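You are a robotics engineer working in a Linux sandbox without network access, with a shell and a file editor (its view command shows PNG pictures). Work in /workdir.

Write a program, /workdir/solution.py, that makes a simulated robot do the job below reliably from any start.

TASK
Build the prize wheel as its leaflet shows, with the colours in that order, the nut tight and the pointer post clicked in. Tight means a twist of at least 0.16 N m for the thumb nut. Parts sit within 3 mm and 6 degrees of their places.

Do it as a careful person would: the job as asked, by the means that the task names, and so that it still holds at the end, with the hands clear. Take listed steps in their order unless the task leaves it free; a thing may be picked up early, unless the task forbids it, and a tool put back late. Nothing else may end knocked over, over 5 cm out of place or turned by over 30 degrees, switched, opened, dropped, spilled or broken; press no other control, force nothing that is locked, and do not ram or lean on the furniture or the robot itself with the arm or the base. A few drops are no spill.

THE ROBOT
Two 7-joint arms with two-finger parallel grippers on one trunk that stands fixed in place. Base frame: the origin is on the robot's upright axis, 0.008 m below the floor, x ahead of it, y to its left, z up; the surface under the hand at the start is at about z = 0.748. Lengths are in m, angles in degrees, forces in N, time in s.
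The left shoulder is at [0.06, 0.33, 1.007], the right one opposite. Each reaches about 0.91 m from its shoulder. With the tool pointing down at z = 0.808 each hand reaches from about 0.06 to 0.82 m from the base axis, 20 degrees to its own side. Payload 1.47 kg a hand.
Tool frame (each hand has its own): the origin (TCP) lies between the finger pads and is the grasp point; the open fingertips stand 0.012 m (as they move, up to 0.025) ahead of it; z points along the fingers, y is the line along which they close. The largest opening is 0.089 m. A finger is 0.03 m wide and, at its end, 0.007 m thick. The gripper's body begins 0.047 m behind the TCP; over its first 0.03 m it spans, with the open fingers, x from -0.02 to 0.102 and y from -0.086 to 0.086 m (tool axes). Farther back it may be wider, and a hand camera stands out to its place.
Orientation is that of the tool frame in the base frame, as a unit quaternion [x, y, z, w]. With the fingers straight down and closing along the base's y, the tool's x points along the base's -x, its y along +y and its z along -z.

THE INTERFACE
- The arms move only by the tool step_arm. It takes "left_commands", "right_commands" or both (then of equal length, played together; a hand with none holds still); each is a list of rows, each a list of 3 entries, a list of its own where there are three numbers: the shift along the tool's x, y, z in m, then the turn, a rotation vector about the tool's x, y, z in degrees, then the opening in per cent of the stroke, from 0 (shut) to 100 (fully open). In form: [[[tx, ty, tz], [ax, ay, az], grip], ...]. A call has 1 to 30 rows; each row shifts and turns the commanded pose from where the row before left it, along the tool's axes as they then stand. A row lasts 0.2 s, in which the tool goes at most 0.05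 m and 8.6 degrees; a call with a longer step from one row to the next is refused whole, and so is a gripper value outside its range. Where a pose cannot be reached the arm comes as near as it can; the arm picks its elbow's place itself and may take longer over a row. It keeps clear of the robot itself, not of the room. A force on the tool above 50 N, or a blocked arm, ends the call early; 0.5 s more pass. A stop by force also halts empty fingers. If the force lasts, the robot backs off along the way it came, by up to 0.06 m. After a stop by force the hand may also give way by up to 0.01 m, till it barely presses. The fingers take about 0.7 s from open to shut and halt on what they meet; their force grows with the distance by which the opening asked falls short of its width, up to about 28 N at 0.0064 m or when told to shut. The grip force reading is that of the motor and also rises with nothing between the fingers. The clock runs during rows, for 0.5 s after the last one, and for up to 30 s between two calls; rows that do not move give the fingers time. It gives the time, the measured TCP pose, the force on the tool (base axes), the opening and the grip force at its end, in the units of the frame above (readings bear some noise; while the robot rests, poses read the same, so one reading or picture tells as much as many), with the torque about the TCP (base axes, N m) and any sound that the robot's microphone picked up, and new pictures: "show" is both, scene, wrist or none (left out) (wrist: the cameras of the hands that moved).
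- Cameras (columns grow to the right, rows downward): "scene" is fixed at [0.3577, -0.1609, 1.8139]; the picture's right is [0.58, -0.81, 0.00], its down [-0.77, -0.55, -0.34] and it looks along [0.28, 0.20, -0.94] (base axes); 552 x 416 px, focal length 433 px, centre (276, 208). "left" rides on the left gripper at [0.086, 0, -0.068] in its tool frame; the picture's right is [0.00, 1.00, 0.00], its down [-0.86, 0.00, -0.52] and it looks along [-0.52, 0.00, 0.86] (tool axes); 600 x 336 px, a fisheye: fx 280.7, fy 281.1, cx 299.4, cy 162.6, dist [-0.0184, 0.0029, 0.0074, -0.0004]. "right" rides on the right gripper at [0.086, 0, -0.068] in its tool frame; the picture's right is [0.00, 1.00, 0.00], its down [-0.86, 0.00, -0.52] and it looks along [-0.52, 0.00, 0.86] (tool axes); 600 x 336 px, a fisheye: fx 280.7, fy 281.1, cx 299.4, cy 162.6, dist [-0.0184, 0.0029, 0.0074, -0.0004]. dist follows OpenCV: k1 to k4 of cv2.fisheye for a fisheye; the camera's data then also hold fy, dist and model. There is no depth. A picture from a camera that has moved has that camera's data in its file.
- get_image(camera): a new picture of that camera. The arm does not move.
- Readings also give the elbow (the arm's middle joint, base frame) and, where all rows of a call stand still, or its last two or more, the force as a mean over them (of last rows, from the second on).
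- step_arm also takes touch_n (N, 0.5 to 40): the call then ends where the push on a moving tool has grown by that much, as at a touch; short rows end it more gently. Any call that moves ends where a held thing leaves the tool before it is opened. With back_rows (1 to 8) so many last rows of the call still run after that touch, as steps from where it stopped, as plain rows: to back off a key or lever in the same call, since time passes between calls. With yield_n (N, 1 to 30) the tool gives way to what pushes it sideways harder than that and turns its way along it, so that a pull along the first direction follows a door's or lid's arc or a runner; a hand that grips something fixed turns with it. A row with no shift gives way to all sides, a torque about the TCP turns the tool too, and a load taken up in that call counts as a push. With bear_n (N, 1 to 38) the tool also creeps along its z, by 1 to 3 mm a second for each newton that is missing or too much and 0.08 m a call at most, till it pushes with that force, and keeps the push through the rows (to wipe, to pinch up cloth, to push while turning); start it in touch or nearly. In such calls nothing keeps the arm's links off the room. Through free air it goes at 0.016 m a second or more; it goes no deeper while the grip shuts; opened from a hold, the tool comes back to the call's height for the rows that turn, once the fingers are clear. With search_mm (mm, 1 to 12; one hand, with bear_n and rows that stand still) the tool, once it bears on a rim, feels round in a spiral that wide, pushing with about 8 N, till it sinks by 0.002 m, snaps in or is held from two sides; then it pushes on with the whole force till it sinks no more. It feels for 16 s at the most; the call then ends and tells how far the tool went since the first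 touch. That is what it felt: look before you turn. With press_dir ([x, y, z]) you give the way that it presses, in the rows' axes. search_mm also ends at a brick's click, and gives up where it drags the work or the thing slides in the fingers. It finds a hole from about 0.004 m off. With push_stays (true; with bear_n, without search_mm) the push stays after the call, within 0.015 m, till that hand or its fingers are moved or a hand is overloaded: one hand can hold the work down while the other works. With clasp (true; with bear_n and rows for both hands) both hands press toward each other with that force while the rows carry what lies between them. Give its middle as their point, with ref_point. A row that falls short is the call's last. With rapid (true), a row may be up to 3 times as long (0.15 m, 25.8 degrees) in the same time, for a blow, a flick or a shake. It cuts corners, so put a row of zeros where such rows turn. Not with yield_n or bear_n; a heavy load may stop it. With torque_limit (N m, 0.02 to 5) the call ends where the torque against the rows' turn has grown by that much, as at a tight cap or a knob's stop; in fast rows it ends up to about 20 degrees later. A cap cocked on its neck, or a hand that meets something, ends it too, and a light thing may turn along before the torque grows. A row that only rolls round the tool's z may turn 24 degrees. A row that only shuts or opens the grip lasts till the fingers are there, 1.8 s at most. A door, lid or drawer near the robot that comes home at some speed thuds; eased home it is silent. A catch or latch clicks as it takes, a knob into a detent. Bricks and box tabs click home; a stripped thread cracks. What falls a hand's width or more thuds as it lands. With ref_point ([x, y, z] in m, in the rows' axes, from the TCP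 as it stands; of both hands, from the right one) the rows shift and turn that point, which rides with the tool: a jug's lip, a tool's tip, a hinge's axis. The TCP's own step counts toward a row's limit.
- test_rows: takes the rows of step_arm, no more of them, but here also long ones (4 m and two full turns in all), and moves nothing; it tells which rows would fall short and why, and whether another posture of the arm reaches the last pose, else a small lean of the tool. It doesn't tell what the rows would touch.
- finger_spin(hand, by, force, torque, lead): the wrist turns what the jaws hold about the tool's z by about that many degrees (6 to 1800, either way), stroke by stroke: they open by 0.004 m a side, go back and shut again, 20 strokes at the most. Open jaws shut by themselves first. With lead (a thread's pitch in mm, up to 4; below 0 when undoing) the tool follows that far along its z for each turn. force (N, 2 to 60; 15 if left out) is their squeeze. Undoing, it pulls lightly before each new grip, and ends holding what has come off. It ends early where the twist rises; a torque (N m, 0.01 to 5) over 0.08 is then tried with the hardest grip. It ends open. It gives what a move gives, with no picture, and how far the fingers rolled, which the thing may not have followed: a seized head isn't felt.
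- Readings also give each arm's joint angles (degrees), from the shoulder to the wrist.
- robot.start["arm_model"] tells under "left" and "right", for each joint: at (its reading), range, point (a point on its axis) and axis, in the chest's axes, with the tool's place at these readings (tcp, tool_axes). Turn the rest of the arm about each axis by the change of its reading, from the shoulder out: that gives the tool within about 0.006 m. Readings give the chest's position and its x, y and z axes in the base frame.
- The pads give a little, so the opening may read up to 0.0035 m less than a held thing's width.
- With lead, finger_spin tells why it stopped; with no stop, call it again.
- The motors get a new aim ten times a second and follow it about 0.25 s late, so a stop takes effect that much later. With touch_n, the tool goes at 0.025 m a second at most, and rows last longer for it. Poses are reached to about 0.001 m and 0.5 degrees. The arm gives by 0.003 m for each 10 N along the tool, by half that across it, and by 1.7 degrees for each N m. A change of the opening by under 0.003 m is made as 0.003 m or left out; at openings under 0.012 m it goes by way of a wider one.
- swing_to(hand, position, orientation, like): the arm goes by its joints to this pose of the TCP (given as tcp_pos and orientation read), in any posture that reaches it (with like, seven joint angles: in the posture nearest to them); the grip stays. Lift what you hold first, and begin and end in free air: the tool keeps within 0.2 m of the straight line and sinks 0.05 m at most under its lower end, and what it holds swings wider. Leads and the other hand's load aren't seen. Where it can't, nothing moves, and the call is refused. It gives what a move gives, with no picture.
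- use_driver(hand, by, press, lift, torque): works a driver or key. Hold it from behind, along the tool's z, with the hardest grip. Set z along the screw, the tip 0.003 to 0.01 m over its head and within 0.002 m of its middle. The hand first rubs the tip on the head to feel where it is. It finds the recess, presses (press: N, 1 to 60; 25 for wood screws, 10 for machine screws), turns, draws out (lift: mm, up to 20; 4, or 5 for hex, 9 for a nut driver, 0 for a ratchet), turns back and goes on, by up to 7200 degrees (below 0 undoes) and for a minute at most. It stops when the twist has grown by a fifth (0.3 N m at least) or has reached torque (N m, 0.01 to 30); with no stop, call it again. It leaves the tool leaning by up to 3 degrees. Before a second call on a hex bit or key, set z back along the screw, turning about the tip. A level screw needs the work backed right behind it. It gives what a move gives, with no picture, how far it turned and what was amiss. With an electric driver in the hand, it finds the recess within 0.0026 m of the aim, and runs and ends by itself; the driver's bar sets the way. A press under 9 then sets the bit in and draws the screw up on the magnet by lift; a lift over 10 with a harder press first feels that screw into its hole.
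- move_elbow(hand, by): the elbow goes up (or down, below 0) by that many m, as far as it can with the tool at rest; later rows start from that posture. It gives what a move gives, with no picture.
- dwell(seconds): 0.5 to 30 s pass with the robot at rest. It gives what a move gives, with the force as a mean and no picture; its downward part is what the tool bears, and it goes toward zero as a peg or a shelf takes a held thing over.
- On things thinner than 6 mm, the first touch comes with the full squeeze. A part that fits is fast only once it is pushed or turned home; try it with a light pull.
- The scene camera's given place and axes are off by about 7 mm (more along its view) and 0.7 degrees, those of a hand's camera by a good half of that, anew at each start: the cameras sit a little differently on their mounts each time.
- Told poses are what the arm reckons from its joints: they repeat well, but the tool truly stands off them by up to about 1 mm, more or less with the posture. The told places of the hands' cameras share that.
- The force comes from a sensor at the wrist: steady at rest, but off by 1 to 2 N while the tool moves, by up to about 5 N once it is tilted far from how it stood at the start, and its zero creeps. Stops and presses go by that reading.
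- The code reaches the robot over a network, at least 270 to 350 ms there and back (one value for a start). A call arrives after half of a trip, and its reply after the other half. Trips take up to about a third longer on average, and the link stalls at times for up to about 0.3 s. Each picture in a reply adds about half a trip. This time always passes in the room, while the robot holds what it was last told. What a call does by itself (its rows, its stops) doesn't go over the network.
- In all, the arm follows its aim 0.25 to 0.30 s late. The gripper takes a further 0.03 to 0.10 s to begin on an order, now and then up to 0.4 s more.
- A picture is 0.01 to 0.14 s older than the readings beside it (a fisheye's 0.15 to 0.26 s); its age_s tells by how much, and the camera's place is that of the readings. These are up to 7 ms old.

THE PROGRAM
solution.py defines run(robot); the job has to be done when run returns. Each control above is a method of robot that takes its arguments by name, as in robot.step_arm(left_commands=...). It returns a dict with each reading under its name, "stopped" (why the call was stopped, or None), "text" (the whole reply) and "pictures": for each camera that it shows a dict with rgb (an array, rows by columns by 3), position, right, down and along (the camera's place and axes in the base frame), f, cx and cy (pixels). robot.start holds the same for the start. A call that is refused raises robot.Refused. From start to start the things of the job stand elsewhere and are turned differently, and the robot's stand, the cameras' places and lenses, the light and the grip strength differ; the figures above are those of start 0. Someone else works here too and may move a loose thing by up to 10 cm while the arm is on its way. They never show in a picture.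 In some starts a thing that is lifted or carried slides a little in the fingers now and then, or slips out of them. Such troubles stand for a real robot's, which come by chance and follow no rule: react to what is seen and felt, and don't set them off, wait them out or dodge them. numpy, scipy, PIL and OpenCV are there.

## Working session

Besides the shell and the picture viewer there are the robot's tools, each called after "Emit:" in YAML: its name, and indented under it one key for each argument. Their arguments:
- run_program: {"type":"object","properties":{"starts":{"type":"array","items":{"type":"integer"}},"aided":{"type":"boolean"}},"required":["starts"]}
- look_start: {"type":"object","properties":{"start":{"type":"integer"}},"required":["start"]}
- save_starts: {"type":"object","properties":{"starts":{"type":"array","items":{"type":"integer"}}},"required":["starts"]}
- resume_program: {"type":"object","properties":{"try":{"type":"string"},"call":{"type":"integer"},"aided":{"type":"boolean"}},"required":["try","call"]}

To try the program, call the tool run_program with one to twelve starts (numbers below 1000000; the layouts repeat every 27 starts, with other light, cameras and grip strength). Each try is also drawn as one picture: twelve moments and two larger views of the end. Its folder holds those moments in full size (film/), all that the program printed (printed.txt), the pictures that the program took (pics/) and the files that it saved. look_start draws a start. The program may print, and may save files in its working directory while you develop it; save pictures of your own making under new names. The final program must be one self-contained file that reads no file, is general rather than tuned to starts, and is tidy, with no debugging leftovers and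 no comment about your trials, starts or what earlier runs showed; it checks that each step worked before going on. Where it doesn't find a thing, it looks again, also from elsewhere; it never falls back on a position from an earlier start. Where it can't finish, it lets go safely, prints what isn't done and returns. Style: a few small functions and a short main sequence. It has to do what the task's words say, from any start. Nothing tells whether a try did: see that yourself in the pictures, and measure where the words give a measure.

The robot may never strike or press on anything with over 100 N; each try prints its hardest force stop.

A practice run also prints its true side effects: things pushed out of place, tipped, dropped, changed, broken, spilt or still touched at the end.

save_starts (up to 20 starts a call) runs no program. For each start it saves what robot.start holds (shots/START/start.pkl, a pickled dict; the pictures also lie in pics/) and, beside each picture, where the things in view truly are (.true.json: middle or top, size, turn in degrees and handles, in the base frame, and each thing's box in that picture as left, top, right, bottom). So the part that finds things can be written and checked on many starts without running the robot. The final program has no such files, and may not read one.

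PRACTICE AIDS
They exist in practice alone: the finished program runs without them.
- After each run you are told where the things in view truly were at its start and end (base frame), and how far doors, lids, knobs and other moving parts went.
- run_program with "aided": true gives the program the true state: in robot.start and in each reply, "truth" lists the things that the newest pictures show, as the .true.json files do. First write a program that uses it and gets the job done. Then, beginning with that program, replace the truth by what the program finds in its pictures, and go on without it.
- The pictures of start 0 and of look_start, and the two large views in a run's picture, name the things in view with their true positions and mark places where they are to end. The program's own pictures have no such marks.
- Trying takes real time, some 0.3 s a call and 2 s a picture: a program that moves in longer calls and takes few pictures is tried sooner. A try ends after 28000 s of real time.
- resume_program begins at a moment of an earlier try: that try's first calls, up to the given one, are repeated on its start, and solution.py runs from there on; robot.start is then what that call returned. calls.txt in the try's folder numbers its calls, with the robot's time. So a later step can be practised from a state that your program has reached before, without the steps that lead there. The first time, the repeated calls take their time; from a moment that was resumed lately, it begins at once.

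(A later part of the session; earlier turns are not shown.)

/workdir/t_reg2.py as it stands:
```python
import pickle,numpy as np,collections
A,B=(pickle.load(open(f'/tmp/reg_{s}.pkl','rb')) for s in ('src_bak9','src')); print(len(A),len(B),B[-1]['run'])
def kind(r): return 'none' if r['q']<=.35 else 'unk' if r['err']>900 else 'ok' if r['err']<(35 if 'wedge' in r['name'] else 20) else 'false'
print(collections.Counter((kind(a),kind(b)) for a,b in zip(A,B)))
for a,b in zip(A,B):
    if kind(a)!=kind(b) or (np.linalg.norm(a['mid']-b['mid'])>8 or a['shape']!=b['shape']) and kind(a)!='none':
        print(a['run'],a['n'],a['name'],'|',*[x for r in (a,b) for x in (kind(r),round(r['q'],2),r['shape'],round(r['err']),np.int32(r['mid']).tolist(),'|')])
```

```bash
cd /workdir; rm -rf src_bak10; cp -r src src_bak10; cp solution.py final_v2.py; cat /tmp/r1.txt /tmp/r2.txt; sed -i "s/'src_bak9','src'/'src_bak8','src'/" t_reg2.py; python t_reg2.py; ls runs/068_start474675/pics/*.png | xargs -n1 basename | tr '\n' ' '
```

```text
391
391
391 391 067_start5424
Counter({('ok', 'ok'): 224, ('none', 'none'): 77, ('unk', 'unk'): 60, ('false', 'false'): 13, ('none', 'ok'): 6, ('false', 'ok'): 3, ('false', 'none'): 3, ('none', 'false'): 3, ('unk', 'none'): 1, ('none', 'unk'): 1})
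028_start3 774 post | false 0.37 0 93 [748, 34, 779] | ok 0.65 2 1 [717, -52, 744] |
046_start2725 390 nut | unk 0.57 1 999 [471, -214, 795] | none 0.3 1 999 [476, -220, 762] |
046_start2725 585 post | none 0.35 1 999 [698, -109, 753] | unk 0.42 1 999 [698, -110, 753] |
063_start2704 354 cover | ok 0.9 0 1 [742, -60, 750] | ok 0.76 3 1 [742, -59, 750] |
063_start2704 463 cover | false 0.4 1 91 [593, -261, 773] | none 0.26 0 16 [627, -188, 762] |
063_start2704 482 cover | false 0.52 1 161 [744, -311, 782] | none 0.15 0 85 [702, -123, 762] |
063_start2704 579 cover | false 0.64 1 159 [744, -308, 783] | none 0.12 0 97 [710, -114, 748] |
063_start2704 611 nut | none 0.25 1 175 [758, -165, 790] | ok 0.37 2 2 [601, -83, 749] |
063_start2704 638 nut | none 0.21 1 389 [252, 86, 756] | false 0.44 1 394 [250, 92, 756] |
063_start2713 344 cover | ok 0.85 0 2 [712, 160, 753] | ok 0.84 3 2 [712, 161, 753] |
063_start2713 382 cover | ok 0.83 0 1 [480, 0, 753] | ok 0.78 3 1 [480, 0, 753] |
064_start2713 862 post | none 0.33 0 55 [745, -19, 794] | ok 0.37 1 3 [719, -70, 750] |
065_start2713 330 cover | ok 0.88 0 1 [712, 160, 753] | ok 0.78 3 1 [712, 160, 753] |
065_start2713 355 cover | false 0.43 1 114 [563, -69, 770] | ok 0.55 1 1 [466, -7, 770] |
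067_start5406 403 cover | ok 0.72 0 1 [761, 27, 752] | ok 0.75 3 1 [761, 26, 752] |
067_start5406 424 cover | ok 0.85 0 1 [490, -1, 752] | ok 0.8 3 1 [490, -1, 752] |
067_start5406 445 cover | false 0.65 1 260 [440, -419, 782] | ok 0.61 2 1 [607, -219, 768] |
067_start5406 506 nut | none 0.34 1 3 [547, 3, 766] | ok 0.59 2 1 [547, 0, 750] |
067_start5406 726 post | none 0.33 0 111 [751, -47, 793] | false 0.38 1 62 [736, -114, 748] |
067_start5416 397 cover | none 0.28 1 221 [567, 7, 765] | ok 0.4 1 1 [711, 175, 761] |
067_start5416 426 cover | ok 0.42 0 2 [711, 177, 762] | ok 0.46 1 1 [710, 176, 761] |
067_start5416 487 nut | none 0.19 1 269 [821, 260, 759] | ok 0.5 0 1 [612, 89, 782] |
067_start5419 329 cover | ok 0.79 0 0 [711, 16, 746] | ok 0.78 3 0 [711, 16, 746] |
067_start5419 415 nut | none 0.34 1 50 [639, -22, 758] | false 0.35 1 89 [733, -110, 751] |
067_start5424 100 bearing | none 0.34 1 223 [802, -83, 776] | ok 0.39 1 3 [598, 12, 764] |
000_left.png 000_right.png 000_scene.png 009_left.png 011_left.png 014_left.png 020_right.png 023_right.png 025_right.png 040_right.png 043_right.png 045_right.png 048_right.png 051_right.png 069_left.png 072_left.png 074_left.png 077_left.png 079_left.png 083_left.png 085_left.png 088_left.png 093_right.png 096_right.png 098_right.png 101_right.png 109_left.png 120_left.png 127_left.png 134_right.png 136_right.png 138_right.png 151_right.png 154_right.png 156_right.png 159_right.png 161_right.png 171_right.png 181_right.png 183_right.png 195_right.png 202_right.png 208_left.png 217_left.png 224_left.png 226_left.png 234_left.png 241_left.png 243_left.png 252_left.png 258_left.png 261_left.png 274_right.png 281_left.png 283_left.png 287_left.png 299_left.png 316_right.png 323_left.png 325_left.png 328_left.png 337_left.png 340_left.png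 357_right.png 364_left.png 366_left.png 369_left.png 378_left.png 381_left.png 398_right.png 406_left.png 408_left.png 410_left.png 419_left.png 
```

View /workdir/runs/068_start474675/film.png

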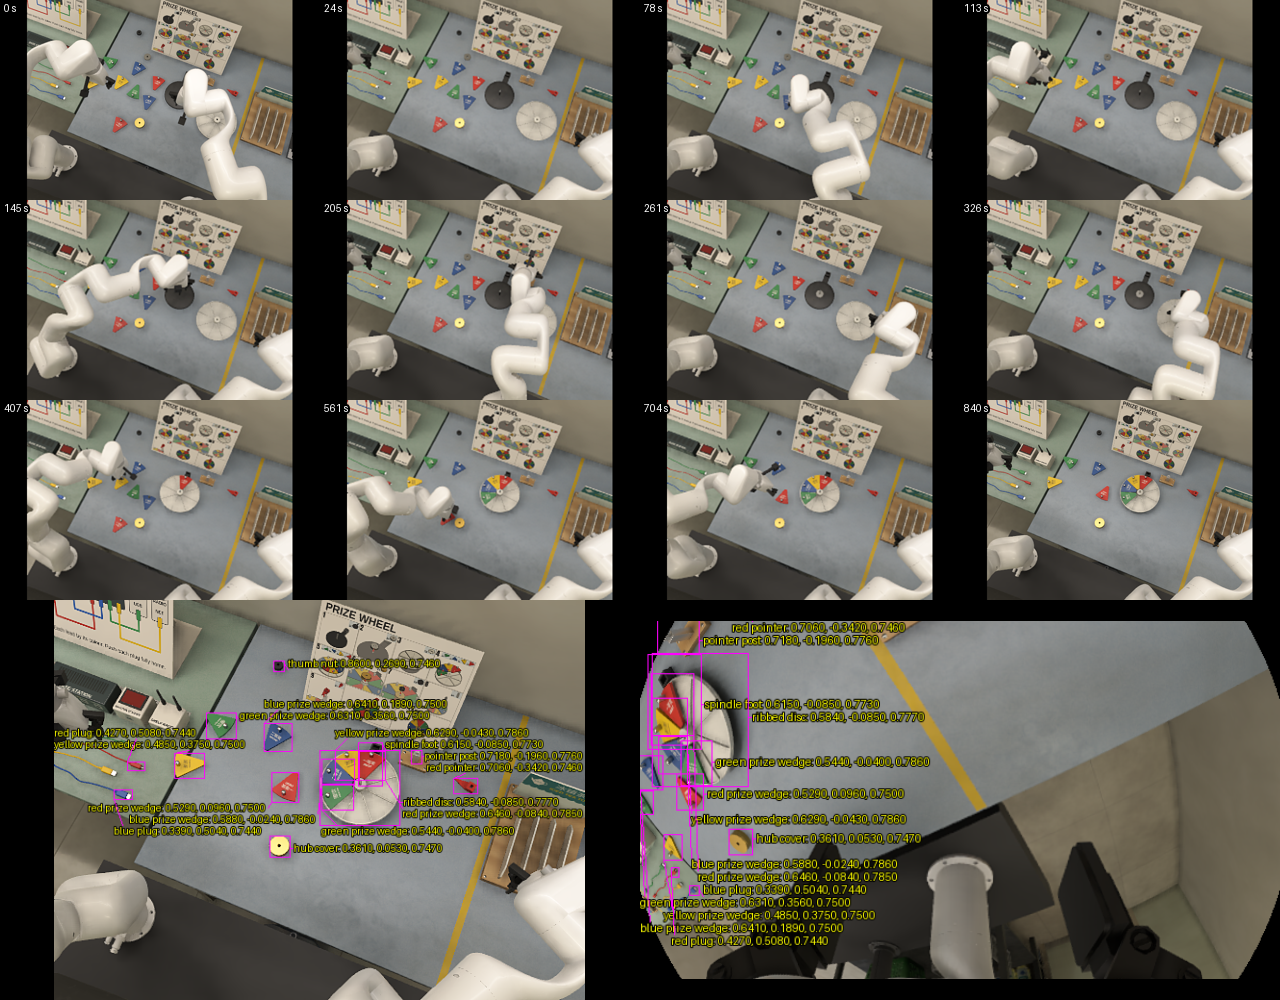

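```bash
cd /workdir && python - <<'E'
import cv2,numpy as np,glob
ims=[]
for n in (134,136,138,151,154,156,159,161,171,181,183,195,202,217,224):
    im=cv2.imread(glob.glob(f'runs/068_start474675/pics/{n}_*.png')[0])[::-1,::-1][:,100:500].copy(); cv2.putText(im,str(n),(5,325),0,.8,(0,0,255),2); ims.append(im)
ims+=[ims[0]*0]*(-len(ims)%4); cv2.imwrite('v/a.png',np.vstack([np.hstack(ims[i:i+4]) for i in range(0,len(ims),4)]))
E
cat runs/068_start474675/pics/181_right.json | head -c 700; sed -n 100,185p runs/068_start474675/calls.txt | tr '\n' ';'
```

```text
{"position": [0.6699, -0.0625, 0.9504], "right": [0.2401, -0.9708, 0.0011], "down": [-0.8272, -0.204, 0.5236], "along": [-0.508, -0.1266, -0.852], "f": 280.7, "cx": 299.4, "cy": 162.6, "fy": 281.1, "dist": [-0.0184, 0.0029, 0.0074, -0.0004], "model": "fisheye", "age_s": 0.229}100 249.7 s step_arm;101 251.3 s step_arm;102 252.6 s step_arm;103 255.8 s swing_to;104 257.6 s swing_to;105 259.3 s swing_to;106 261.5 s swing_to;107 263.1 s swing_to;108 265.3 s step_arm;109 267.2 s swing_to;110 268.5 s step_arm;111 270.4 s swing_to;112 271.7 s step_arm;113 277.1 s step_arm;114 279.8 s step_arm;115 281.2 s step_arm;116 283.1 s step_arm;117 284.9 s swing_to;118 286.2 s step_arm;119 288.0 s step_arm;120 289.7 s step_arm;121 291.8 s swing_to;122 293.1 s swing_to;123 295.1 s step_arm;124 296.7 s swing_to;125 298.8 s swing_to;126 300.9 s step_arm;127 302.7 s swing_to;128 304.0 s step_arm;129 309.1 s swing_to;130 310.6 s step_arm;131 312.5 s swing_to;132 313.7 s step_arm;133 319.2 s step_arm;134 321.9 s step_arm;135 323.1 s step_arm;136 325.0 s step_arm;137 326.2 s swing_to;138 328.3 s swing_to;139 330.5 s swing_to;140 332.4 s swing_to;141 333.7 s step_arm;142 335.5 s step_arm;143 337.8 s step_arm;144 343.1 s step_arm;145 344.6 s step_arm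;146 350.9 s step_arm;147 352.2 s step_arm;148 354.0 s step_arm;149 355.5 s step_arm;150 356.8 s step_arm;151 359.5 s swing_to;152 361.1 s step_arm;153 364.8 s step_arm;154 367.5 s step_arm;155 368.8 s step_arm;156 370.0 s step_arm;157 371.2 s step_arm;158 372.9 s step_arm;159 374.2 s swing_to;160 375.4 s swing_to;161 377.4 s swing_to;162 379.3 s swing_to;163 380.6 s step_arm;164 382.3 s step_arm;165 384.9 s step_arm;166 386.2 s step_arm;167 387.9 s step_arm;168 389.4 s step_arm;169 390.6 s step_arm;170 393.1 s swing_to;171 394.6 s swing_to;172 396.9 s swing_to;173 399.6 s swing_to;174 401.6 s swing_to;175 403.6 s step_arm;176 407.2 s step_arm;177 409.9 s step_arm;178 411.9 s step_arm;179 413.8 s step_arm;180 415.5 s swing_to;181 417.0 s swing_to;182 419.4 s swing_to;183 421.5 s step_arm;184 423.2 s step_arm;185 426.1 s step_arm;
```

View /workdir/v/a.png

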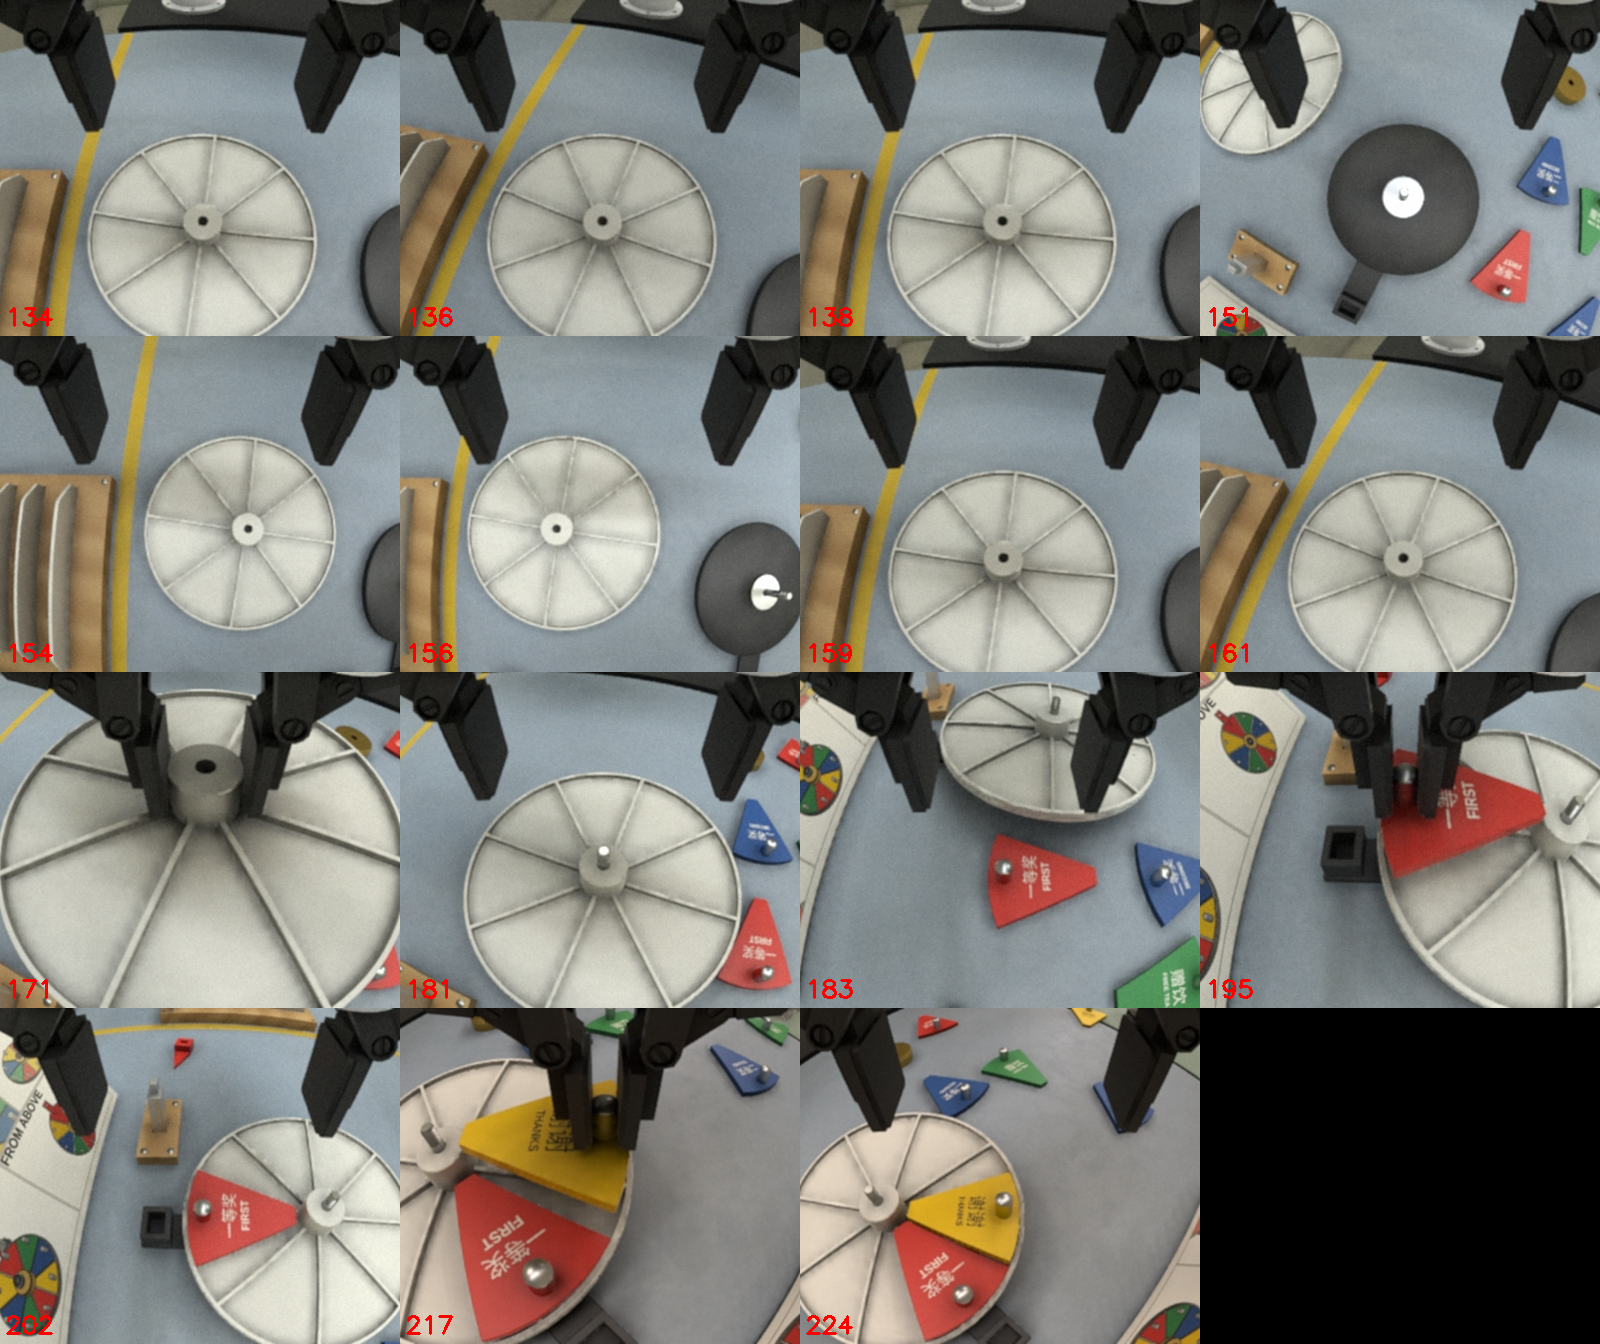

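```bash
cd /workdir && cmp final_v2.py solution.py && wc -l solution.py src/*.py && ls runs | tail -15
```

```text
  1430 solution.py
   123 src/a_camera.py
   122 src/b_parts.py
   173 src/c_vision.py
   130 src/d_arm.py
   413 src/e_bench.py
   469 src/f_job.py
   162 src/z_dev.py
  3022 total
067_start5416
067_start5419
067_start5424
068_start393212
068_start415192
068_start468880
068_start474675
068_start540168
068_start587405
068_start629304
068_start694486
068_start714886
068_start824698
068_start915455
068_start931912
```

```bash
cd /workdir && cat src/c_vision.py
```

```text
# ---------------------------------------------------------------- measuring by edges

# Which way the colour (in Lab) changes on entering a thing of that colour; for the others, any change is an edge.
ENTERING = {'red': (0, 0.85, 0.5), 'yellow': (0, 0, 1), 'green': (0, -0.85, 0.5), 'blue': (0, 0, -1), 'white': (1, 0, 0)}


def visible_edges(view, things, others):
    """Points on the things' edges that the view can show, points a little further along, and the change of colour there."""
    eye, edges = view.camera()[:3, 3], []
    for thing in things:
        points = apply(thing.pose, thing.shape.points)
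        side = np.sign((eye - points) @ (thing.pose @ thing.shape.stand)[:3, 2])
        edges.append((points, apply(thing.pose, thing.shape.ahead), np.outer(side, ENTERING.get(thing.colour, (0, 0, 0)))))
    points, ahead, entering = map(np.vstack, zip(*edges))
    shown = view.shows(points)
    for thing in {*things, *others}:
        shown[shown] = ~thing.hides(points[shown], eye)
    return points[shown], ahead[shown], entering[shown]


def edge_peaks(view, pixels, across, entering, reach):
    """The four strongest colour steps on a line through each pixel: where they lie and how much they count."""
    steps = np.arange(-reach - 1, reach + 1.1, 0.5)
    line = pixels[:, None] + steps[:, None] * across[:, None]
    strip = sum(sample(view.lab, line + across[:, None, ::-1] * (k, -k), cv2.INTER_CUBIC) for k in (-1, 0, 1)) / 3
    change = strip[:, 2:] - strip[:, :-2]
    slope = np.where(entering.any(1)[:, None], (change * entering[:, None]).sum(2).clip(0), norm(change, axis=2))
    before, here, after = slope[:, :-2], slope[:, 1:-1], slope[:, 2:]
    peak = here * (here >= before) * (here > after) * sample(view.clear, line[:, 2:-2], cv2.INTER_NEAREST)
    place = steps[2:-2] + np.clip((before - after) / np.minimum(before - 2 * here + after, -1e-6), -1, 1) / 4
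    best = np.argsort(-peak, 1)[:, :4]
    strength = np.take_along_axis(peak, best, 1) ** 2
    return np.take_along_axis(place, best, 1), strength / (strength + 6)


def best_match(slopes, places, weights, reach):
    """The unknowns (in units of their spread) that put the most points on edges, and each point's match."""
    guesses = np.random.default_rng(0).uniform(-1.2, 1.2, (40, slopes.shape[1]))
    guesses[0] = 0
    for blur in np.geomspace(max(reach / 6, 0.7), 0.7, 10):
        misses = places - (guesses @ slopes.T)[..., None]
        matches = weights * np.exp(-0.5 * (misses / blur) ** 2)
        miss, match = np.take_along_axis(misses, matches.argmax(2)[..., None], 2)[..., 0], matches.max(2)
        stiffness = slopes.T * match[:, None] @ slopes + np.eye(slopes.shape[1])
        guesses += np.linalg.solve(stiffness, (match * miss @ slopes - guesses)[..., None])[..., 0]
    best = np.argmax(match.sum(1) - (guesses ** 2).sum(1))
    return guesses[best], match[best]


def fit(views, things, spread, others=(), pivot=None, mount_spread=(0,) * 6):
    """Moves the things as one until their edges lie on those in the views, and gives the share that do.

    spread bounds the shift and the turn in the pivot's axes; with mount_spread the camera's mount is fitted too.
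    """
    pivot = things[0].pose if pivot is None else pivot
    spread = np.array([*spread, *mount_spread], float)
    for share in (1, 0.5, 0.25):
        changes, rows = np.diag(spread * share)[spread > 0], []
        for view in views:
            points, ahead, entering = visible_edges(view, things, others)
            if len(points) < 12:
                continue
            pixels = view.project(points)
            across = unit(view.project(ahead) - pixels)[:, ::-1] * (1, -1)
            moves = [about(view.camera(), -change[6:]) @ about(pivot, change[:6]) for change in changes / 100]
            slopes = np.transpose([((view.project(apply(move, points)) - pixels) * across).sum(1) * 100 for move in moves])
            reach = int(min(2 + 1.3 * norm(slopes, axis=1).max(), 40))
            rows.append((slopes, *edge_peaks(view, pixels, across, entering, reach)))
        if not rows:
            return 0
        amounts, match = best_match(*map(np.vstack, zip(*rows)), reach)
        change = amounts @ changes
        views[0].mount += change[6:]
        move(things, about(pivot, change[:6]))
    return match.mean()


def fit_from(starts, views, things, spread, others=(), pivot=None):
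    """Fits from each of the starts (a pose of the first thing, how unlikely it is) and keeps the best outcome."""
    trials = []
    for pose, doubt in starts:
        move(things, pose @ inv(things[0].pose))
        trials.append((fit(views, things, spread, others, pivot) - doubt, things[0].pose))
    match, pose = max(trials, key=lambda trial: trial[0])
    move(things, pose @ inv(things[0].pose))
    return match


# ---------------------------------------------------------------- finding by colour and outline

# Bounds of hue, chroma and lightness, all taken against the table's own colour.
COLOURS = {
    'red': ((15, 48), (0.35, 9), (-9, 9)),
    'yellow': ((68, 100), (0.35, 9), (-9, 9)),
    'green': ((112, 178), (0.18, 9), (-9, 9)),
    'blue': ((-140, -85), (0.12, 9), (-9, 9)),
    'wood': ((52, 71), (0.3, 0.9), (-9, 9)),
    'black': ((-180, 180), (0, 0.25), (-9, 0)),
    'white': ((-180, 180), (0, 0.3), (-0.2, 9)),
    'paper': ((-180, 180), (0, 0.3), (-0.2, 9)),
    'steel': ((-180, 180), (0, 0.35), (-0.7, 9)),
    'brass': ((60, 110), (0, 9), (-9, 9)),
    'table': ((-180, 180), (0, 0.06), (-0.6, 0.25)),
    'shaded table': ((-160, -100), (0, 0.16), (-0.6, 0.15)),
}
CELL = 2


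def edge_field(image, faint):
    """Two channels that tell the direction of the edges in an image, whatever their contrast."""
    across, down = (np.atleast_3d(cv2.Scharr(image, -1, *order)) / 32 for order in ((1, 0), (0, 1)))
    field = np.dstack([(across ** 2 - down ** 2).sum(2), (2 * across * down).sum(2)])
    return field / (norm(field, axis=2, keepdims=True) + np.float32(faint ** 2))


def overlap(image, pattern):
    return cv2.filter2D(image, -1, pattern, borderType=cv2.BORDER_CONSTANT)


def has_colour(tone, colour):
    """Black counts by its depth, pale and shiny things by their warmth or glare: so they stand out in any light or shadow."""
    red, green, blue = np.moveaxis(tone, -1, 0)
    tint = (red - green, (red + green) / 2 - blue)
    hue, chroma, lightness = bearing_of(tint), np.hypot(*tint), (red + green + blue) / 3
    inside = np.all([(low <= value) & (value <= high) for value, (low, high) in zip((hue, chroma, lightness), COLOURS[colour])], 0)
    if colour in ('white', 'paper', 'steel', 'brass'):
        glare = (lightness > 0.15) & (chroma < 0.3)
        return (inside | glare) * np.clip((red - blue) / 0.11 + lightness.clip(0) / 0.3, -1, 1.2)
    return inside * (-2 * lightness if colour == 'black' else 1)


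class Plan:
    """What some views show of low things on a level plane, as seen from straight above."""

    def __init__(self, views, middle, half):
        self.views, self.middle, self.half = views, middle, half
        xs, ys = (np.arange(-h, h, CELL) + m for h, m in zip(half, middle))
        self.points = lattice(xs, ys, [middle[2]]).reshape(len(xs), len(ys), 3)
        tone = edges = total = 0
        for view in views:
            pixels = view.project(self.points + (0, 0, 8))
            weight = sample(view.clear, pixels, cv2.INTER_NEAREST) * unit(view.camera()[:3, 3] - self.points)[..., 2] ** 12
            weight = np.float32(weight[..., None])
            image = sample(view.tone, pixels)
            tone, edges, total = tone + weight * image, edges + weight * edge_field(image, 0.04), total + weight
        self.seen, self.edges = total[..., 0] > 1e-7, cv2.GaussianBlur(edges / (total + 1e-12), (0, 0), 0.7)
        self.tone = tone / (total + 1e-12)

    def raised(self, height):
        return Plan(self.views, np.add(self.middle, (0, 0, height)), self.half)

    def mask(self, colour):
        return np.float32(has_colour(self.tone, colour) * self.seen)

    def best_place(self, shape, colour, allowed, turns=None):
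        """Where among the allowed places a shape's colour and outline suit best: a score up to 1 and the pose."""
        turns = np.arange(0, shape.period or 1, 6) if turns is None else turns
        mask, half, found = self.mask(colour), int(shape.radius / CELL) + 8, []
        for turn in turns:
            inside = np.zeros((2 * half + 1,) * 2, np.float32)
            for corners in shape.corners:
                outline = apply(flat(yaw=turn), corners)[:, 1::-1] / CELL + half
                cv2.fillConvexPoly(inside, cv2.convexHull(np.int32(outline * 16)), 1, shift=4)
            around = cv2.dilate(inside, np.ones((11, 11))) - cv2.dilate(inside, np.ones((5, 5)))
            rim = edge_field(cv2.GaussianBlur(inside, (0, 0), 0.8), 0.4)
            rim /= norm(rim, axis=2).sum()
            filled = overlap(mask, inside / inside.sum() - around / around.sum()).clip(0, 1)
            edged = sum(map(overlap, cv2.split(self.edges), cv2.split(rim))).clip(0)
            score = allowed * np.sqrt(filled * edged) / overlap(np.float32(self.seen), inside / inside.sum()).clip(0.7)
            found.append((score.max(), flat(*self.points.reshape(-1, 3)[score.argmax()], turn)))
        return max(found, key=lambda place: place[0])
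```

```bash
cd /workdir && cat src/e_bench.py
```

```text
# ---------------------------------------------------------------- the bench and the ways across it

WEDGE_COLOURS = ('red', 'yellow', 'green', 'blue')
ROUGH_TOP = 745
HANDY_SPOTS = (500, 0), (620, -200), (620, 200)


class Bench:
    """What is known of the work place. Things are listed in the order in which they are best told apart."""

    def __init__(self, robot):
        self.arms = [Arm(robot, 'right'), Arm(robot, 'left')]
        self.top, self.axes, self.half_width, self.clutter, self.snags = ROUGH_TOP, flat(), 500, None, []
        self.foot, self.disc = Thing('foot', FOOT, 'black'), Thing('disc', DISC, 'white')
        self.leaflet, self.holder = Thing('leaflet', LEAFLET, 'paper'), Thing('holder', HOLDER, 'wood')
        self.wedges = [Thing(colour + ' wedge', WEDGE, colour) for colour in WEDGE_COLOURS * 2]
        self.cover, self.pointer = Thing('cover', COVER, 'brass'), Thing('pointer', POINTER, 'red')
        self.bearing, self.nut = Thing('bearing', BEARING, 'steel'), Thing('nut', NUT, 'black')
        self.post = Thing('post', POST, 'steel')
        self.things = [self.foot, self.disc, self.leaflet, *self.wedges, self.cover, self.holder, self.post,
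                       self.pointer, self.bearing, self.nut]
        self.built = [self.foot]

    def others(self, *things):
        return [thing for thing in self.things if thing.pose is not None and thing not in things]

    def wheel(self):
        return [thing for thing in self.built if thing in (self.disc, *self.wedges, self.cover)]

    def stand(self):
        return [thing for thing in self.built if thing not in self.wheel()]

    def astray(self, thing):
        """Whether it lies or leans on something else."""
        return thing.shape is not POST and not np.allclose(thing.pose[2], (0, 0, 1, self.top), atol=0.01)

    def within_wheel(self, points):
        """Whether the points lie within the mounted wheel's outline, as seen from above."""
        return self.disc in self.built and norm(points[..., :2] - self.disc.pose[:2, 3], axis=-1) < DISC.radius

    def beyond(self, points):
        """How far the points lie over a neighbour's place."""
        return abs(apply(inv(self.axes), points)[..., 1]) - self.half_width

    def room(self, points, *ignored, limit=40):
        """How far each point is from the nearest thing."""
        room = np.full(len(points), float(limit))
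        for thing in self.others(*ignored):
            local = apply(inv(thing.pose), points)
            near = (norm(local[:, :2], axis=1) < thing.shape.radius + limit) & (local[:, 2] < thing.shape.height + limit)
            room[near] = np.minimum(room[near], thing.distance(points[near]))
        return room

    def clearance(self, points, *ignored):
        """The least distance of the points from the things and from what the neighbours may have standing there."""
        neighbours = np.maximum(40 - self.beyond(points), points[:, 2] - self.top - 170)
        if self.clutter:
            aside = self.clutter.query(points[:, :2], distance_upper_bound=50)[0]
            neighbours = np.where(aside > CELL, np.maximum(neighbours, aside), neighbours)
        leaflet = np.inf if self.leaflet.pose is None else self.leaflet.distance(points).min() - 5
        return min(self.room(points, *ignored).min(), leaflet, max(neighbours.min(), neighbours.min() / 2))

    def bare_spots(self, margin, *ignored):
        spots = lattice(np.arange(300, 800, 10), np.arange(-400, 450, 10), [self.top])
        return spots[(self.room(spots, *ignored, limit=margin) >= margin) & (self.beyond(spots) < -margin)]

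    def free_spots(self, thing):
        """Bare spots for a thing: one between the hands, then one before each."""
        spots = self.bare_spots(thing.shape.radius + 25, thing)
        if not len(spots):
            raise Trouble('there is no room on the table')
        return [flat(*spots[norm(spots[:, :2] - handy, axis=1).argmin()]) for handy in HANDY_SPOTS]


def stance(arm, pose, joints=None):
    """The numbers that tool_pose takes, the yaw counted through as the wrist's roll is."""
    near = arm.azimuth(pose[:3, 3]) + arm.side * (arm.posture(pose)[0] if joints is None else joints)[6]
    yaw = near + wrap(bearing_of(pose[:, 1]) + 90 - near)
    return np.array([*pose[:3, 3], yaw, bearing_of((-pose[2, 2], pose[2, 0])), -np.degrees(np.arcsin(pose[2, 1]))])


def clear_route(bench, arm, corners):
    """Stops along the corners, raised as little as keeps the hand and its load off everything; None if there are none."""
    def swept(start, end):
        poses = [tool_pose(*place) for place in np.linspace(start, end, 2 + int(max(abs(end - start) / (15, 15, 30, 10, 10, 10))))]
        load = [apply(pose @ arm.hold, arm.load.shape.points) for pose in poses if arm.load]
        return bench.clearance(np.vstack([arm.body(pose, arm.opening) for pose in poses] + load), arm.load)

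    stride, turn, margin = (130, 45, 16) if arm.load else (220, 90, 30)
    stops = corners[:1]
    for start, end in zip(corners, corners[1:]):
        legs = np.ceil(max(norm((end - start)[:3]) / stride, *abs(end - start)[3:] * (1, 2, 2) / turn))
        stops += list(np.linspace(start, end, int(legs) + 1)[1:])
    up, lifts = np.eye(6)[2], []
    for start, end in zip(stops, stops[1:]):
        needed = min([margin] + [swept(stop, stop) - 2 for stop in (start, end) if stop is stops[0] or stop is stops[-1]])
        lifts.append(next((lift for lift in (0, 12, 25, 40, 60, 90, 130, 180, 240, 300)
                           if swept(start + lift * up, end + lift * up) >= needed), None))
    if None in lifts:
        return None
    route = [stop + max(before, after) * up for stop, before, after in zip(stops, [0, *lifts], [*lifts, 0])]
    route = route[0 if lifts[0] else 1:] + (stops[-1:] if lifts[-1] else [])
    return route if all(arm.posture(tool_pose(*stop))[2] > 1 for stop in route) else None


def shortest_route(bench, arm, start, end):
    """The shortest clear way, drawing back toward the robot first or last if need be."""
    routes, back = [], -np.eye(6)[0]
    for first, last in sorted(lattice((0, 90, 200), (0, 90, 200)), key=sum):
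        if not routes or min(routes)[0] > norm((end - start)[:3]) + 100:
            route = clear_route(bench, arm, [start, start + first * back, end + last * back, end])
            if route:
                routes.append((norm(np.diff([start, *route], axis=0)[:, :3], axis=1).sum(), len(routes), route))
    if not routes:
        raise Blocked(f'the {arm.hand} arm has no clear way')
    return min(routes)[2]


def travel(bench, arm, goal):
    """Goes to a pose. One that the arm can't get to is noted as a snag, so that another is chosen next time."""
    start, end = stance(arm, arm.pose, arm.joints), stance(arm, goal)
    try:
        route = shortest_route(bench, arm, start, end) if max(abs(end - start)) > 3 else []
        for start, end in zip([start, *route], route):
            parts = 1 + int(abs(arm.sideways(tool_pose(*end)) - arm.sideways(arm.pose)) / 0.18)
            for stop in np.linspace(start, end, parts + 1)[1:]:
                arm.swing(tool_pose(*stop))
    except Blocked:
        bench.snags.append(goal)
        raise


def park(bench, arm):
    travel(bench, arm, tool_pose(360, 500 * arm.side, bench.top + 330, 30 * arm.side, 0))


def park_both(bench):
    for arm in bench.arms:
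        park(bench, arm)


def go(bench, arm, goal):
    for other in bench.arms:
        if other is not arm:
            park(bench, other)
    travel(bench, arm, goal)


def look(bench, arm, pose=None):
    """A view from that pose, with its colours taken against the bare table's."""
    if pose is not None:
        go(bench, arm, pose)
    view = arm.view()
    table = view.tones(bench.bare_spots(15))
    if len(table) > 20:
        arm.table_tone = np.median(table, 0)
    view.tone -= arm.table_tone
    return view


def look_down(bench, place, aside=0):
    """A wide view of a place from above, by the nearer hand."""
    arm = bench.arms[int(place[1, 3] > 0)]
    arm.grip = FULL_OPENING
    out = place[:2, 3] - arm.shoulder[:2]
    facing = flat(*arm.shoulder[:2], bench.top, bearing_of(out))
    return look(bench, arm, facing @ tool_pose(np.clip(norm(out) - 30, 340, 660), aside, 200, 0, 22))


# ---------------------------------------------------------------- getting to know the bench

Guess = namedtuple('Guess', 'shape pose spread merit hidden_by', defaults=[()])


def overview(bench, aside):
    """Views of the whole table: three by the left hand, then three by the right."""
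    return [look(bench, arm, tool_pose(x, aside * arm.side, bench.top + 335, 0, tilt))
            for arm in bench.arms[::-1] for x, tilt in ((460, 10), (580, 22), (680, 35))]


def whole_plan(bench, views):
    return Plan(views, (620, 40, bench.top), (420, 620))


def plan_round(bench, views, thing, margin):
    return Plan(views, (*thing.pose[:2, 3], bench.top), (thing.shape.radius + margin,) * 2)


def find_borders(bench, views):
    """The work place is the widest stretch of the table's colour; its sides run where that stretch is narrowest.

    Beyond them, whatever no view shows as bare table counts as a neighbour's clutter.
    """
    plans = [whole_plan(bench, some) for some in (views, *([view] for view in views))]
    masks = [plans[0].mask('table')] + [plan.mask('table') + plan.mask('shaded table') for plan in plans]
    table, *bare = (cv2.morphologyEx(np.uint8(mask), cv2.MORPH_OPEN, np.ones((7, 7))) for mask in masks)
    _, labels, stats, _ = cv2.connectedComponentsWithStats(table)
    points = plans[0].points
    outline = cv2.convexHull(np.float32(points[labels == 1 + stats[1:, cv2.CC_STAT_AREA].argmax(), :2]))[:, 0]
    axes = min((flat(yaw=yaw) for yaw in np.arange(-20, 20, 0.25)), key=lambda axes: np.ptp(outline @ axes[:2, 1]))
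    across = outline @ axes[:2, 1]
    bench.axes, bench.half_width = axes @ flat(y=(across.max() + across.min()) / 2), np.ptp(across) / 2
    bench.clutter = KDTree(points[~np.any(bare, 0) & (bench.beyond(points) > 40), :2])


def possible_places(bench, thing, plan):
    """Where in the plan a thing may be: in the work place, not inside other things, and not where one of its colour shows."""
    places = plan.points.reshape(-1, 3)
    unlike = [other for other in bench.things if other.colour not in (thing.colour, bench.leaflet.colour)]
    possible = bench.room(places + (0, 0, 2), thing, limit=5) >= (5 if plan.middle[2] < bench.top + 3 else 0)
    possible &= bench.room(level(places[:, :2], bench.top + np.where(bench.within_wheel(places), 34, 2)), thing, *unlike) > 10
    aside, ahead = (-150, 550) if thing is bench.leaflet else (40, 255)
    return (possible & (bench.beyond(places) < aside) & (places[:, 0] > ahead)).reshape(plan.seen.shape)


def guesses(bench, thing, plan):
    """Where the plan suggests that a thing stands."""
    possible = possible_places(bench, thing, plan)
    if thing is bench.leaflet:
        _, pose = plan.best_place(LEAFLET_HEM, thing.colour, possible, range(-24, 25, 2))
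        return [Guess(LEAFLET, pose, (10, 25, 0, 0, 0, 3), 0, bench.others())]
    score, pose = plan.best_place(thing.upright, thing.colour, possible)
    return [Guess(thing.upright, pose, (6, 6, 0, 0, 0, thing.upright.twist), 0, bench.others())] if score > 0.55 else []


def post_guesses(bench, plan):
    """A post that was let go may stand on the table, in its holder or in the socket, or lean from there against the wheel."""
    socket = bench.foot.pose @ flat(SOCKET_RADIUS, z=10)
    _, shoulders = plan.raised(52).best_place(POST, bench.post.colour, possible_places(bench, bench.post, plan))
    for pose, spread in ((raised(shoulders, -52), (5, 5, 0, 0, 0, 20)), (raised(bench.holder.pose, 4), (3, 3, 0, 0, 0, 0)),
                         (socket, (3, 3, 0, 0, 0, 0)), (socket @ frame((4, 0, 10), (0, -33, 0)), (4, 3, 3, 0, 10, 0))):
        shaft = apply(pose, lattice((-3, 0, 3), (-6, 0, 6), range(20, 57, 6)))
        steel = has_colour(np.vstack([view.tones(shaft) for view in plan.views]), bench.post.colour)
        if len(steel):
            yield Guess(POST, pose, spread, 0.3 * (steel.mean() - 1))


def wild_guesses(bench, thing, plan):
    """Where a dropped thing may be: with any side up, lying or leaning on other things, or, if small, partly under the wheel.

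    A round one stays on its rim only on the table, and the bearing then shows its brass cage.
    """
    shapes = thing.upright.fallen if thing is bench.post else [thing.upright, *thing.upright.fallen]
    if thing is bench.post:
        yield from post_guesses(bench, plan)
    for height in (0, 6, 16, 34):
        layer, roof = plan.raised(height), [] if height or thing in bench.wedges else bench.wheel()
        possible = layer.seen & possible_places(bench, thing, layer)
        layer.seen = possible & ~bench.within_wheel(layer.points) if roof else possible
        for shape in shapes:
            on_rim = shape.period > thing.upright.period == 0
            score, pose = layer.best_place(shape, 'brass' if shape in BEARING.fallen else thing.colour, possible)
            if score < 0.4:
                continue
            if on_rim or not height:
                yield Guess(shape, raised(pose, -height), (6, 6, 0, 0, 0, shape.twist), 0.8 * (score - 0.7), roof)
                continue
            for lean in [(0, 0), *ring(28, 8)] if height == 16 else [(0, 0)]:
                leaning = pose @ about(frame(shape.corners[0].mean(0)), (0, 0, 0, *lean, 0))
                yield Guess(shape, leaning, (6, 6, 5, 12, 12, shape.twist), 0.8 * (score - 0.7))


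def wrong_side_up(thing, views):
    """Which side is up shows only in a wedge's print, in the shadow of the cover's recess and in the nut's bright insert."""
    if thing.upright is WEDGE:
        face = apply(thing.pose @ thing.shape.stand, lattice(range(-45, 0, 2), (-5, 0, 5), [3]))
        printed = any(len(tones) > 30 and np.median(tones.std(0)) > 0.1 for tones in (view.tones(face) for view in views))
        return printed == thing.tipped()
    if thing.upright in (COVER, NUT) and not thing.shape.period:
        dark, bright = (15.5, 21) if thing.upright is COVER else (11, 5.5)
        rings = apply(thing.pose, level(np.vstack([ring(dark), ring(bright)]), thing.shape.height))
        underside = any(len(tones) == 64 and np.mean(tones[32:] - tones[:32]) > 0.15 for tones in (view.tones(rings) for view in views))
        return underside != thing.tipped()
    return False


def doubt(bench, thing, views):
    """What speaks against the way a dropped thing seems to lie: off the table with nothing to prop it, or on it inside another."""
    gap = bench.room(apply(thing.pose, thing.shape.points), thing).min()
    misplaced = np.clip(gap / 35, 0.1, 0.3) if bench.astray(thing) else 0.3 * (gap < -2 and thing.shape is not POST)
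    return misplaced + 0.05 * thing.tipped() + 0.3 * wrong_side_up(thing, views)


def find(bench, thing, plan, needed=0.2, dropped=False):
    """Looks for a thing in a plan, and tells whether its edges match those in the views as well as needed."""
    trials, lean = [(needed, thing.shape, thing.pose)], thing.lean()
    twins = [other for other in bench.others(thing) if other.upright is thing.upright]
    for thing.shape, thing.pose, spread, merit, hidden_by in (wild_guesses if dropped else guesses)(bench, thing, plan):
        match = fit(plan.views, [thing], spread, hidden_by) + merit + 0.06 * lean @ thing.lean()
        if all(apart(thing.pose, twin.pose) > 10 for twin in twins):
            trials.append((match - (dropped and doubt(bench, thing, plan.views)), thing.shape, thing.pose))
    match, thing.shape, thing.pose = max(trials, key=lambda trial: trial[0])
    return match > needed


def seek(bench, thing):
    """Looks for a thing from two sides where it was last; failing that, where it seems to be in a view of the whole table."""
    handled = bool(thing.shape.grips)
    for aside, needed in ((0, 0.35), (240, 0.3), (130, 0.25), (350, 0.2)):
        if aside:
            plan = whole_plan(bench, overview(bench, aside))
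            if find(bench, thing, plan, dropped=handled) and not handled:
                return
        if thing.pose is not None:
            plan = plan_round(bench, [look_down(bench, thing.pose, side) for side in (-45, 45)], thing, 200)
            if find(bench, thing, plan, needed, dropped=handled):
                return
    raise Trouble(f'the {thing.name} is nowhere to be seen')


def find_all(bench, views, things):
    """Looks for the things afresh and gives those that it misses. The post is taken to stand in its holder."""
    find_borders(bench, views)
    plan, missed = whole_plan(bench, views), []
    for thing in things:
        thing.pose = None
    for thing in things:
        if thing is bench.post:
            thing.pose = None if bench.holder in missed else raised(bench.holder.pose, 4)
        elif not find(bench, thing, plan):
            missed.append(thing)
    return missed


def spot_to_feel(bench, views):
    """A spot that both hands reach with ease and where the views show nothing but table."""
    plan = whole_plan(bench, views)
    spots = plan.points.reshape(-1, 3)
    bare = cv2.distanceTransform(cv2.medianBlur(np.uint8(plan.mask('table')), 5), cv2.DIST_L2, 3).ravel() * CELL
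    return spots[np.argmax(np.minimum(bare, bench.room(spots, limit=55)) - norm(spots[:, :2] - HANDY_SPOTS[0], axis=1) / 8), :2]


def feel_table(bench, arm, spot):
    """The table's height, by touch."""
    arm.jaws(20)
    above = tool_pose(*spot, bench.top + 25 + fingertip(20), arm.azimuth(spot), 0)
    go(bench, arm, raised(above, 60))
    felt = not arm.touches(above, 5, 6) and arm.touches(raised(above, -58))
    height = arm.pose[2, 3] - fingertip(arm.opening)
    arm.line(raised(above, 60))
    arm.jaws(FULL_OPENING)
    if not felt:
        raise Trouble('the table was not felt')
    return height


def calibrate(bench, arm, far_views):
    """Finds how the camera sits on the hand from views of the foot from all round. Gives where this hand sees the foot."""
    out = bench.foot.pose[:2, 3] - arm.shoulder[:2]
    x, y = arm.shoulder[:2] + unit(out) * min(norm(out) - 30, 680)
    views = [look(bench, arm, tool_pose(x, y, bench.top + 140, bearing_of(out) + roll, tilt))
             for roll, tilt in ((-130, 0), (-65, 0), (0, 25), (65, 0), (130, 0))]
    if fit(far_views + views, [bench.foot], (10, 10, 0, 0, 0, 5), mount_spread=(6, 6, 15, 1, 1, 1)) < 0.5:
        raise Trouble(f'the views of the {arm.hand} camera do not agree')
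    return bench.foot.pose


def survey(bench, aside):
    """Finds the things roughly, then the table's height and the errors of the hands and cameras, and then the things exactly."""
    right, left = bench.arms
    bench.top = ROUGH_TOP
    right.mount[:] = left.mount[:] = left.bias[:] = 0
    views = overview(bench, aside)
    if bench.foot in find_all(bench, views, bench.things):
        seek(bench, bench.foot)
    spot = spot_to_feel(bench, views)
    bench.top = feel_table(bench, right, spot)
    move(bench.others(), flat(z=bench.top - ROUGH_TOP))
    foot = calibrate(bench, right, views[3:])
    left.bias[2] = bench.top - feel_table(bench, left, spot)
    left.bias[:2] = (foot - calibrate(bench, left, views[:3]))[:2, 3]
    bench.foot.pose = foot
    for thing in find_all(bench, overview(bench, aside), bench.things[1:]):
        seek(bench, thing)
    bench.post.pose = raised(bench.holder.pose, 4)
    if norm(left.bias) > 6 or bench.room(level([spot], bench.top))[0] < 25:
        raise Trouble('something was moved while the hands measured')


def colours_round(view, middle, radii):
    """The colours of a wheel's eight fields, anticlockwise from its x axis; None unless each clearly comes twice."""
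    colours = []
    for field in range(8):
        turns = 45 * field + np.arange(-10, 11, 5)
        points = np.array([(middle @ flat(yaw=turn) @ flat(radius))[:3, 3] for radius in radii for turn in turns])
        tones = view.tones(points)
        colours += [colour for colour in WEDGE_COLOURS if has_colour(tones, colour).sum() > 0.5 * len(points)]
    return colours if sorted(colours) == sorted(WEDGE_COLOURS * 2) else None


def read_leaflet(bench):
    """The colours in the leaflet's view from above, anticlockwise from the pointer."""
    arm = bench.arms[0]
    for back, aside in ((170, -126), (200, -170), (190, -70)):
        view = look(bench, arm, bench.leaflet.pose @ tool_pose(-back, aside, 160, 0, 40))
        drawing = bench.leaflet.pose @ flat(-96) @ frame(turn=(0, -63.2, 0)) @ flat(44, -126)
        colours = colours_round(view, drawing, (13, 16, 19, 22, 25))
        if colours:
            return colours
    raise Trouble('the leaflet could not be read')


def get_ready(bench):
    """Surveys the bench and reads the leaflet, starting over from other viewpoints if anything fails to add up."""
    for aside in (240, 210, 270, 240):
        try:
            survey(bench, aside)
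            return read_leaflet(bench)
        except Trouble as trouble:
            print('Mishap:', trouble)
    raise Trouble('the work place could not be made out')
```

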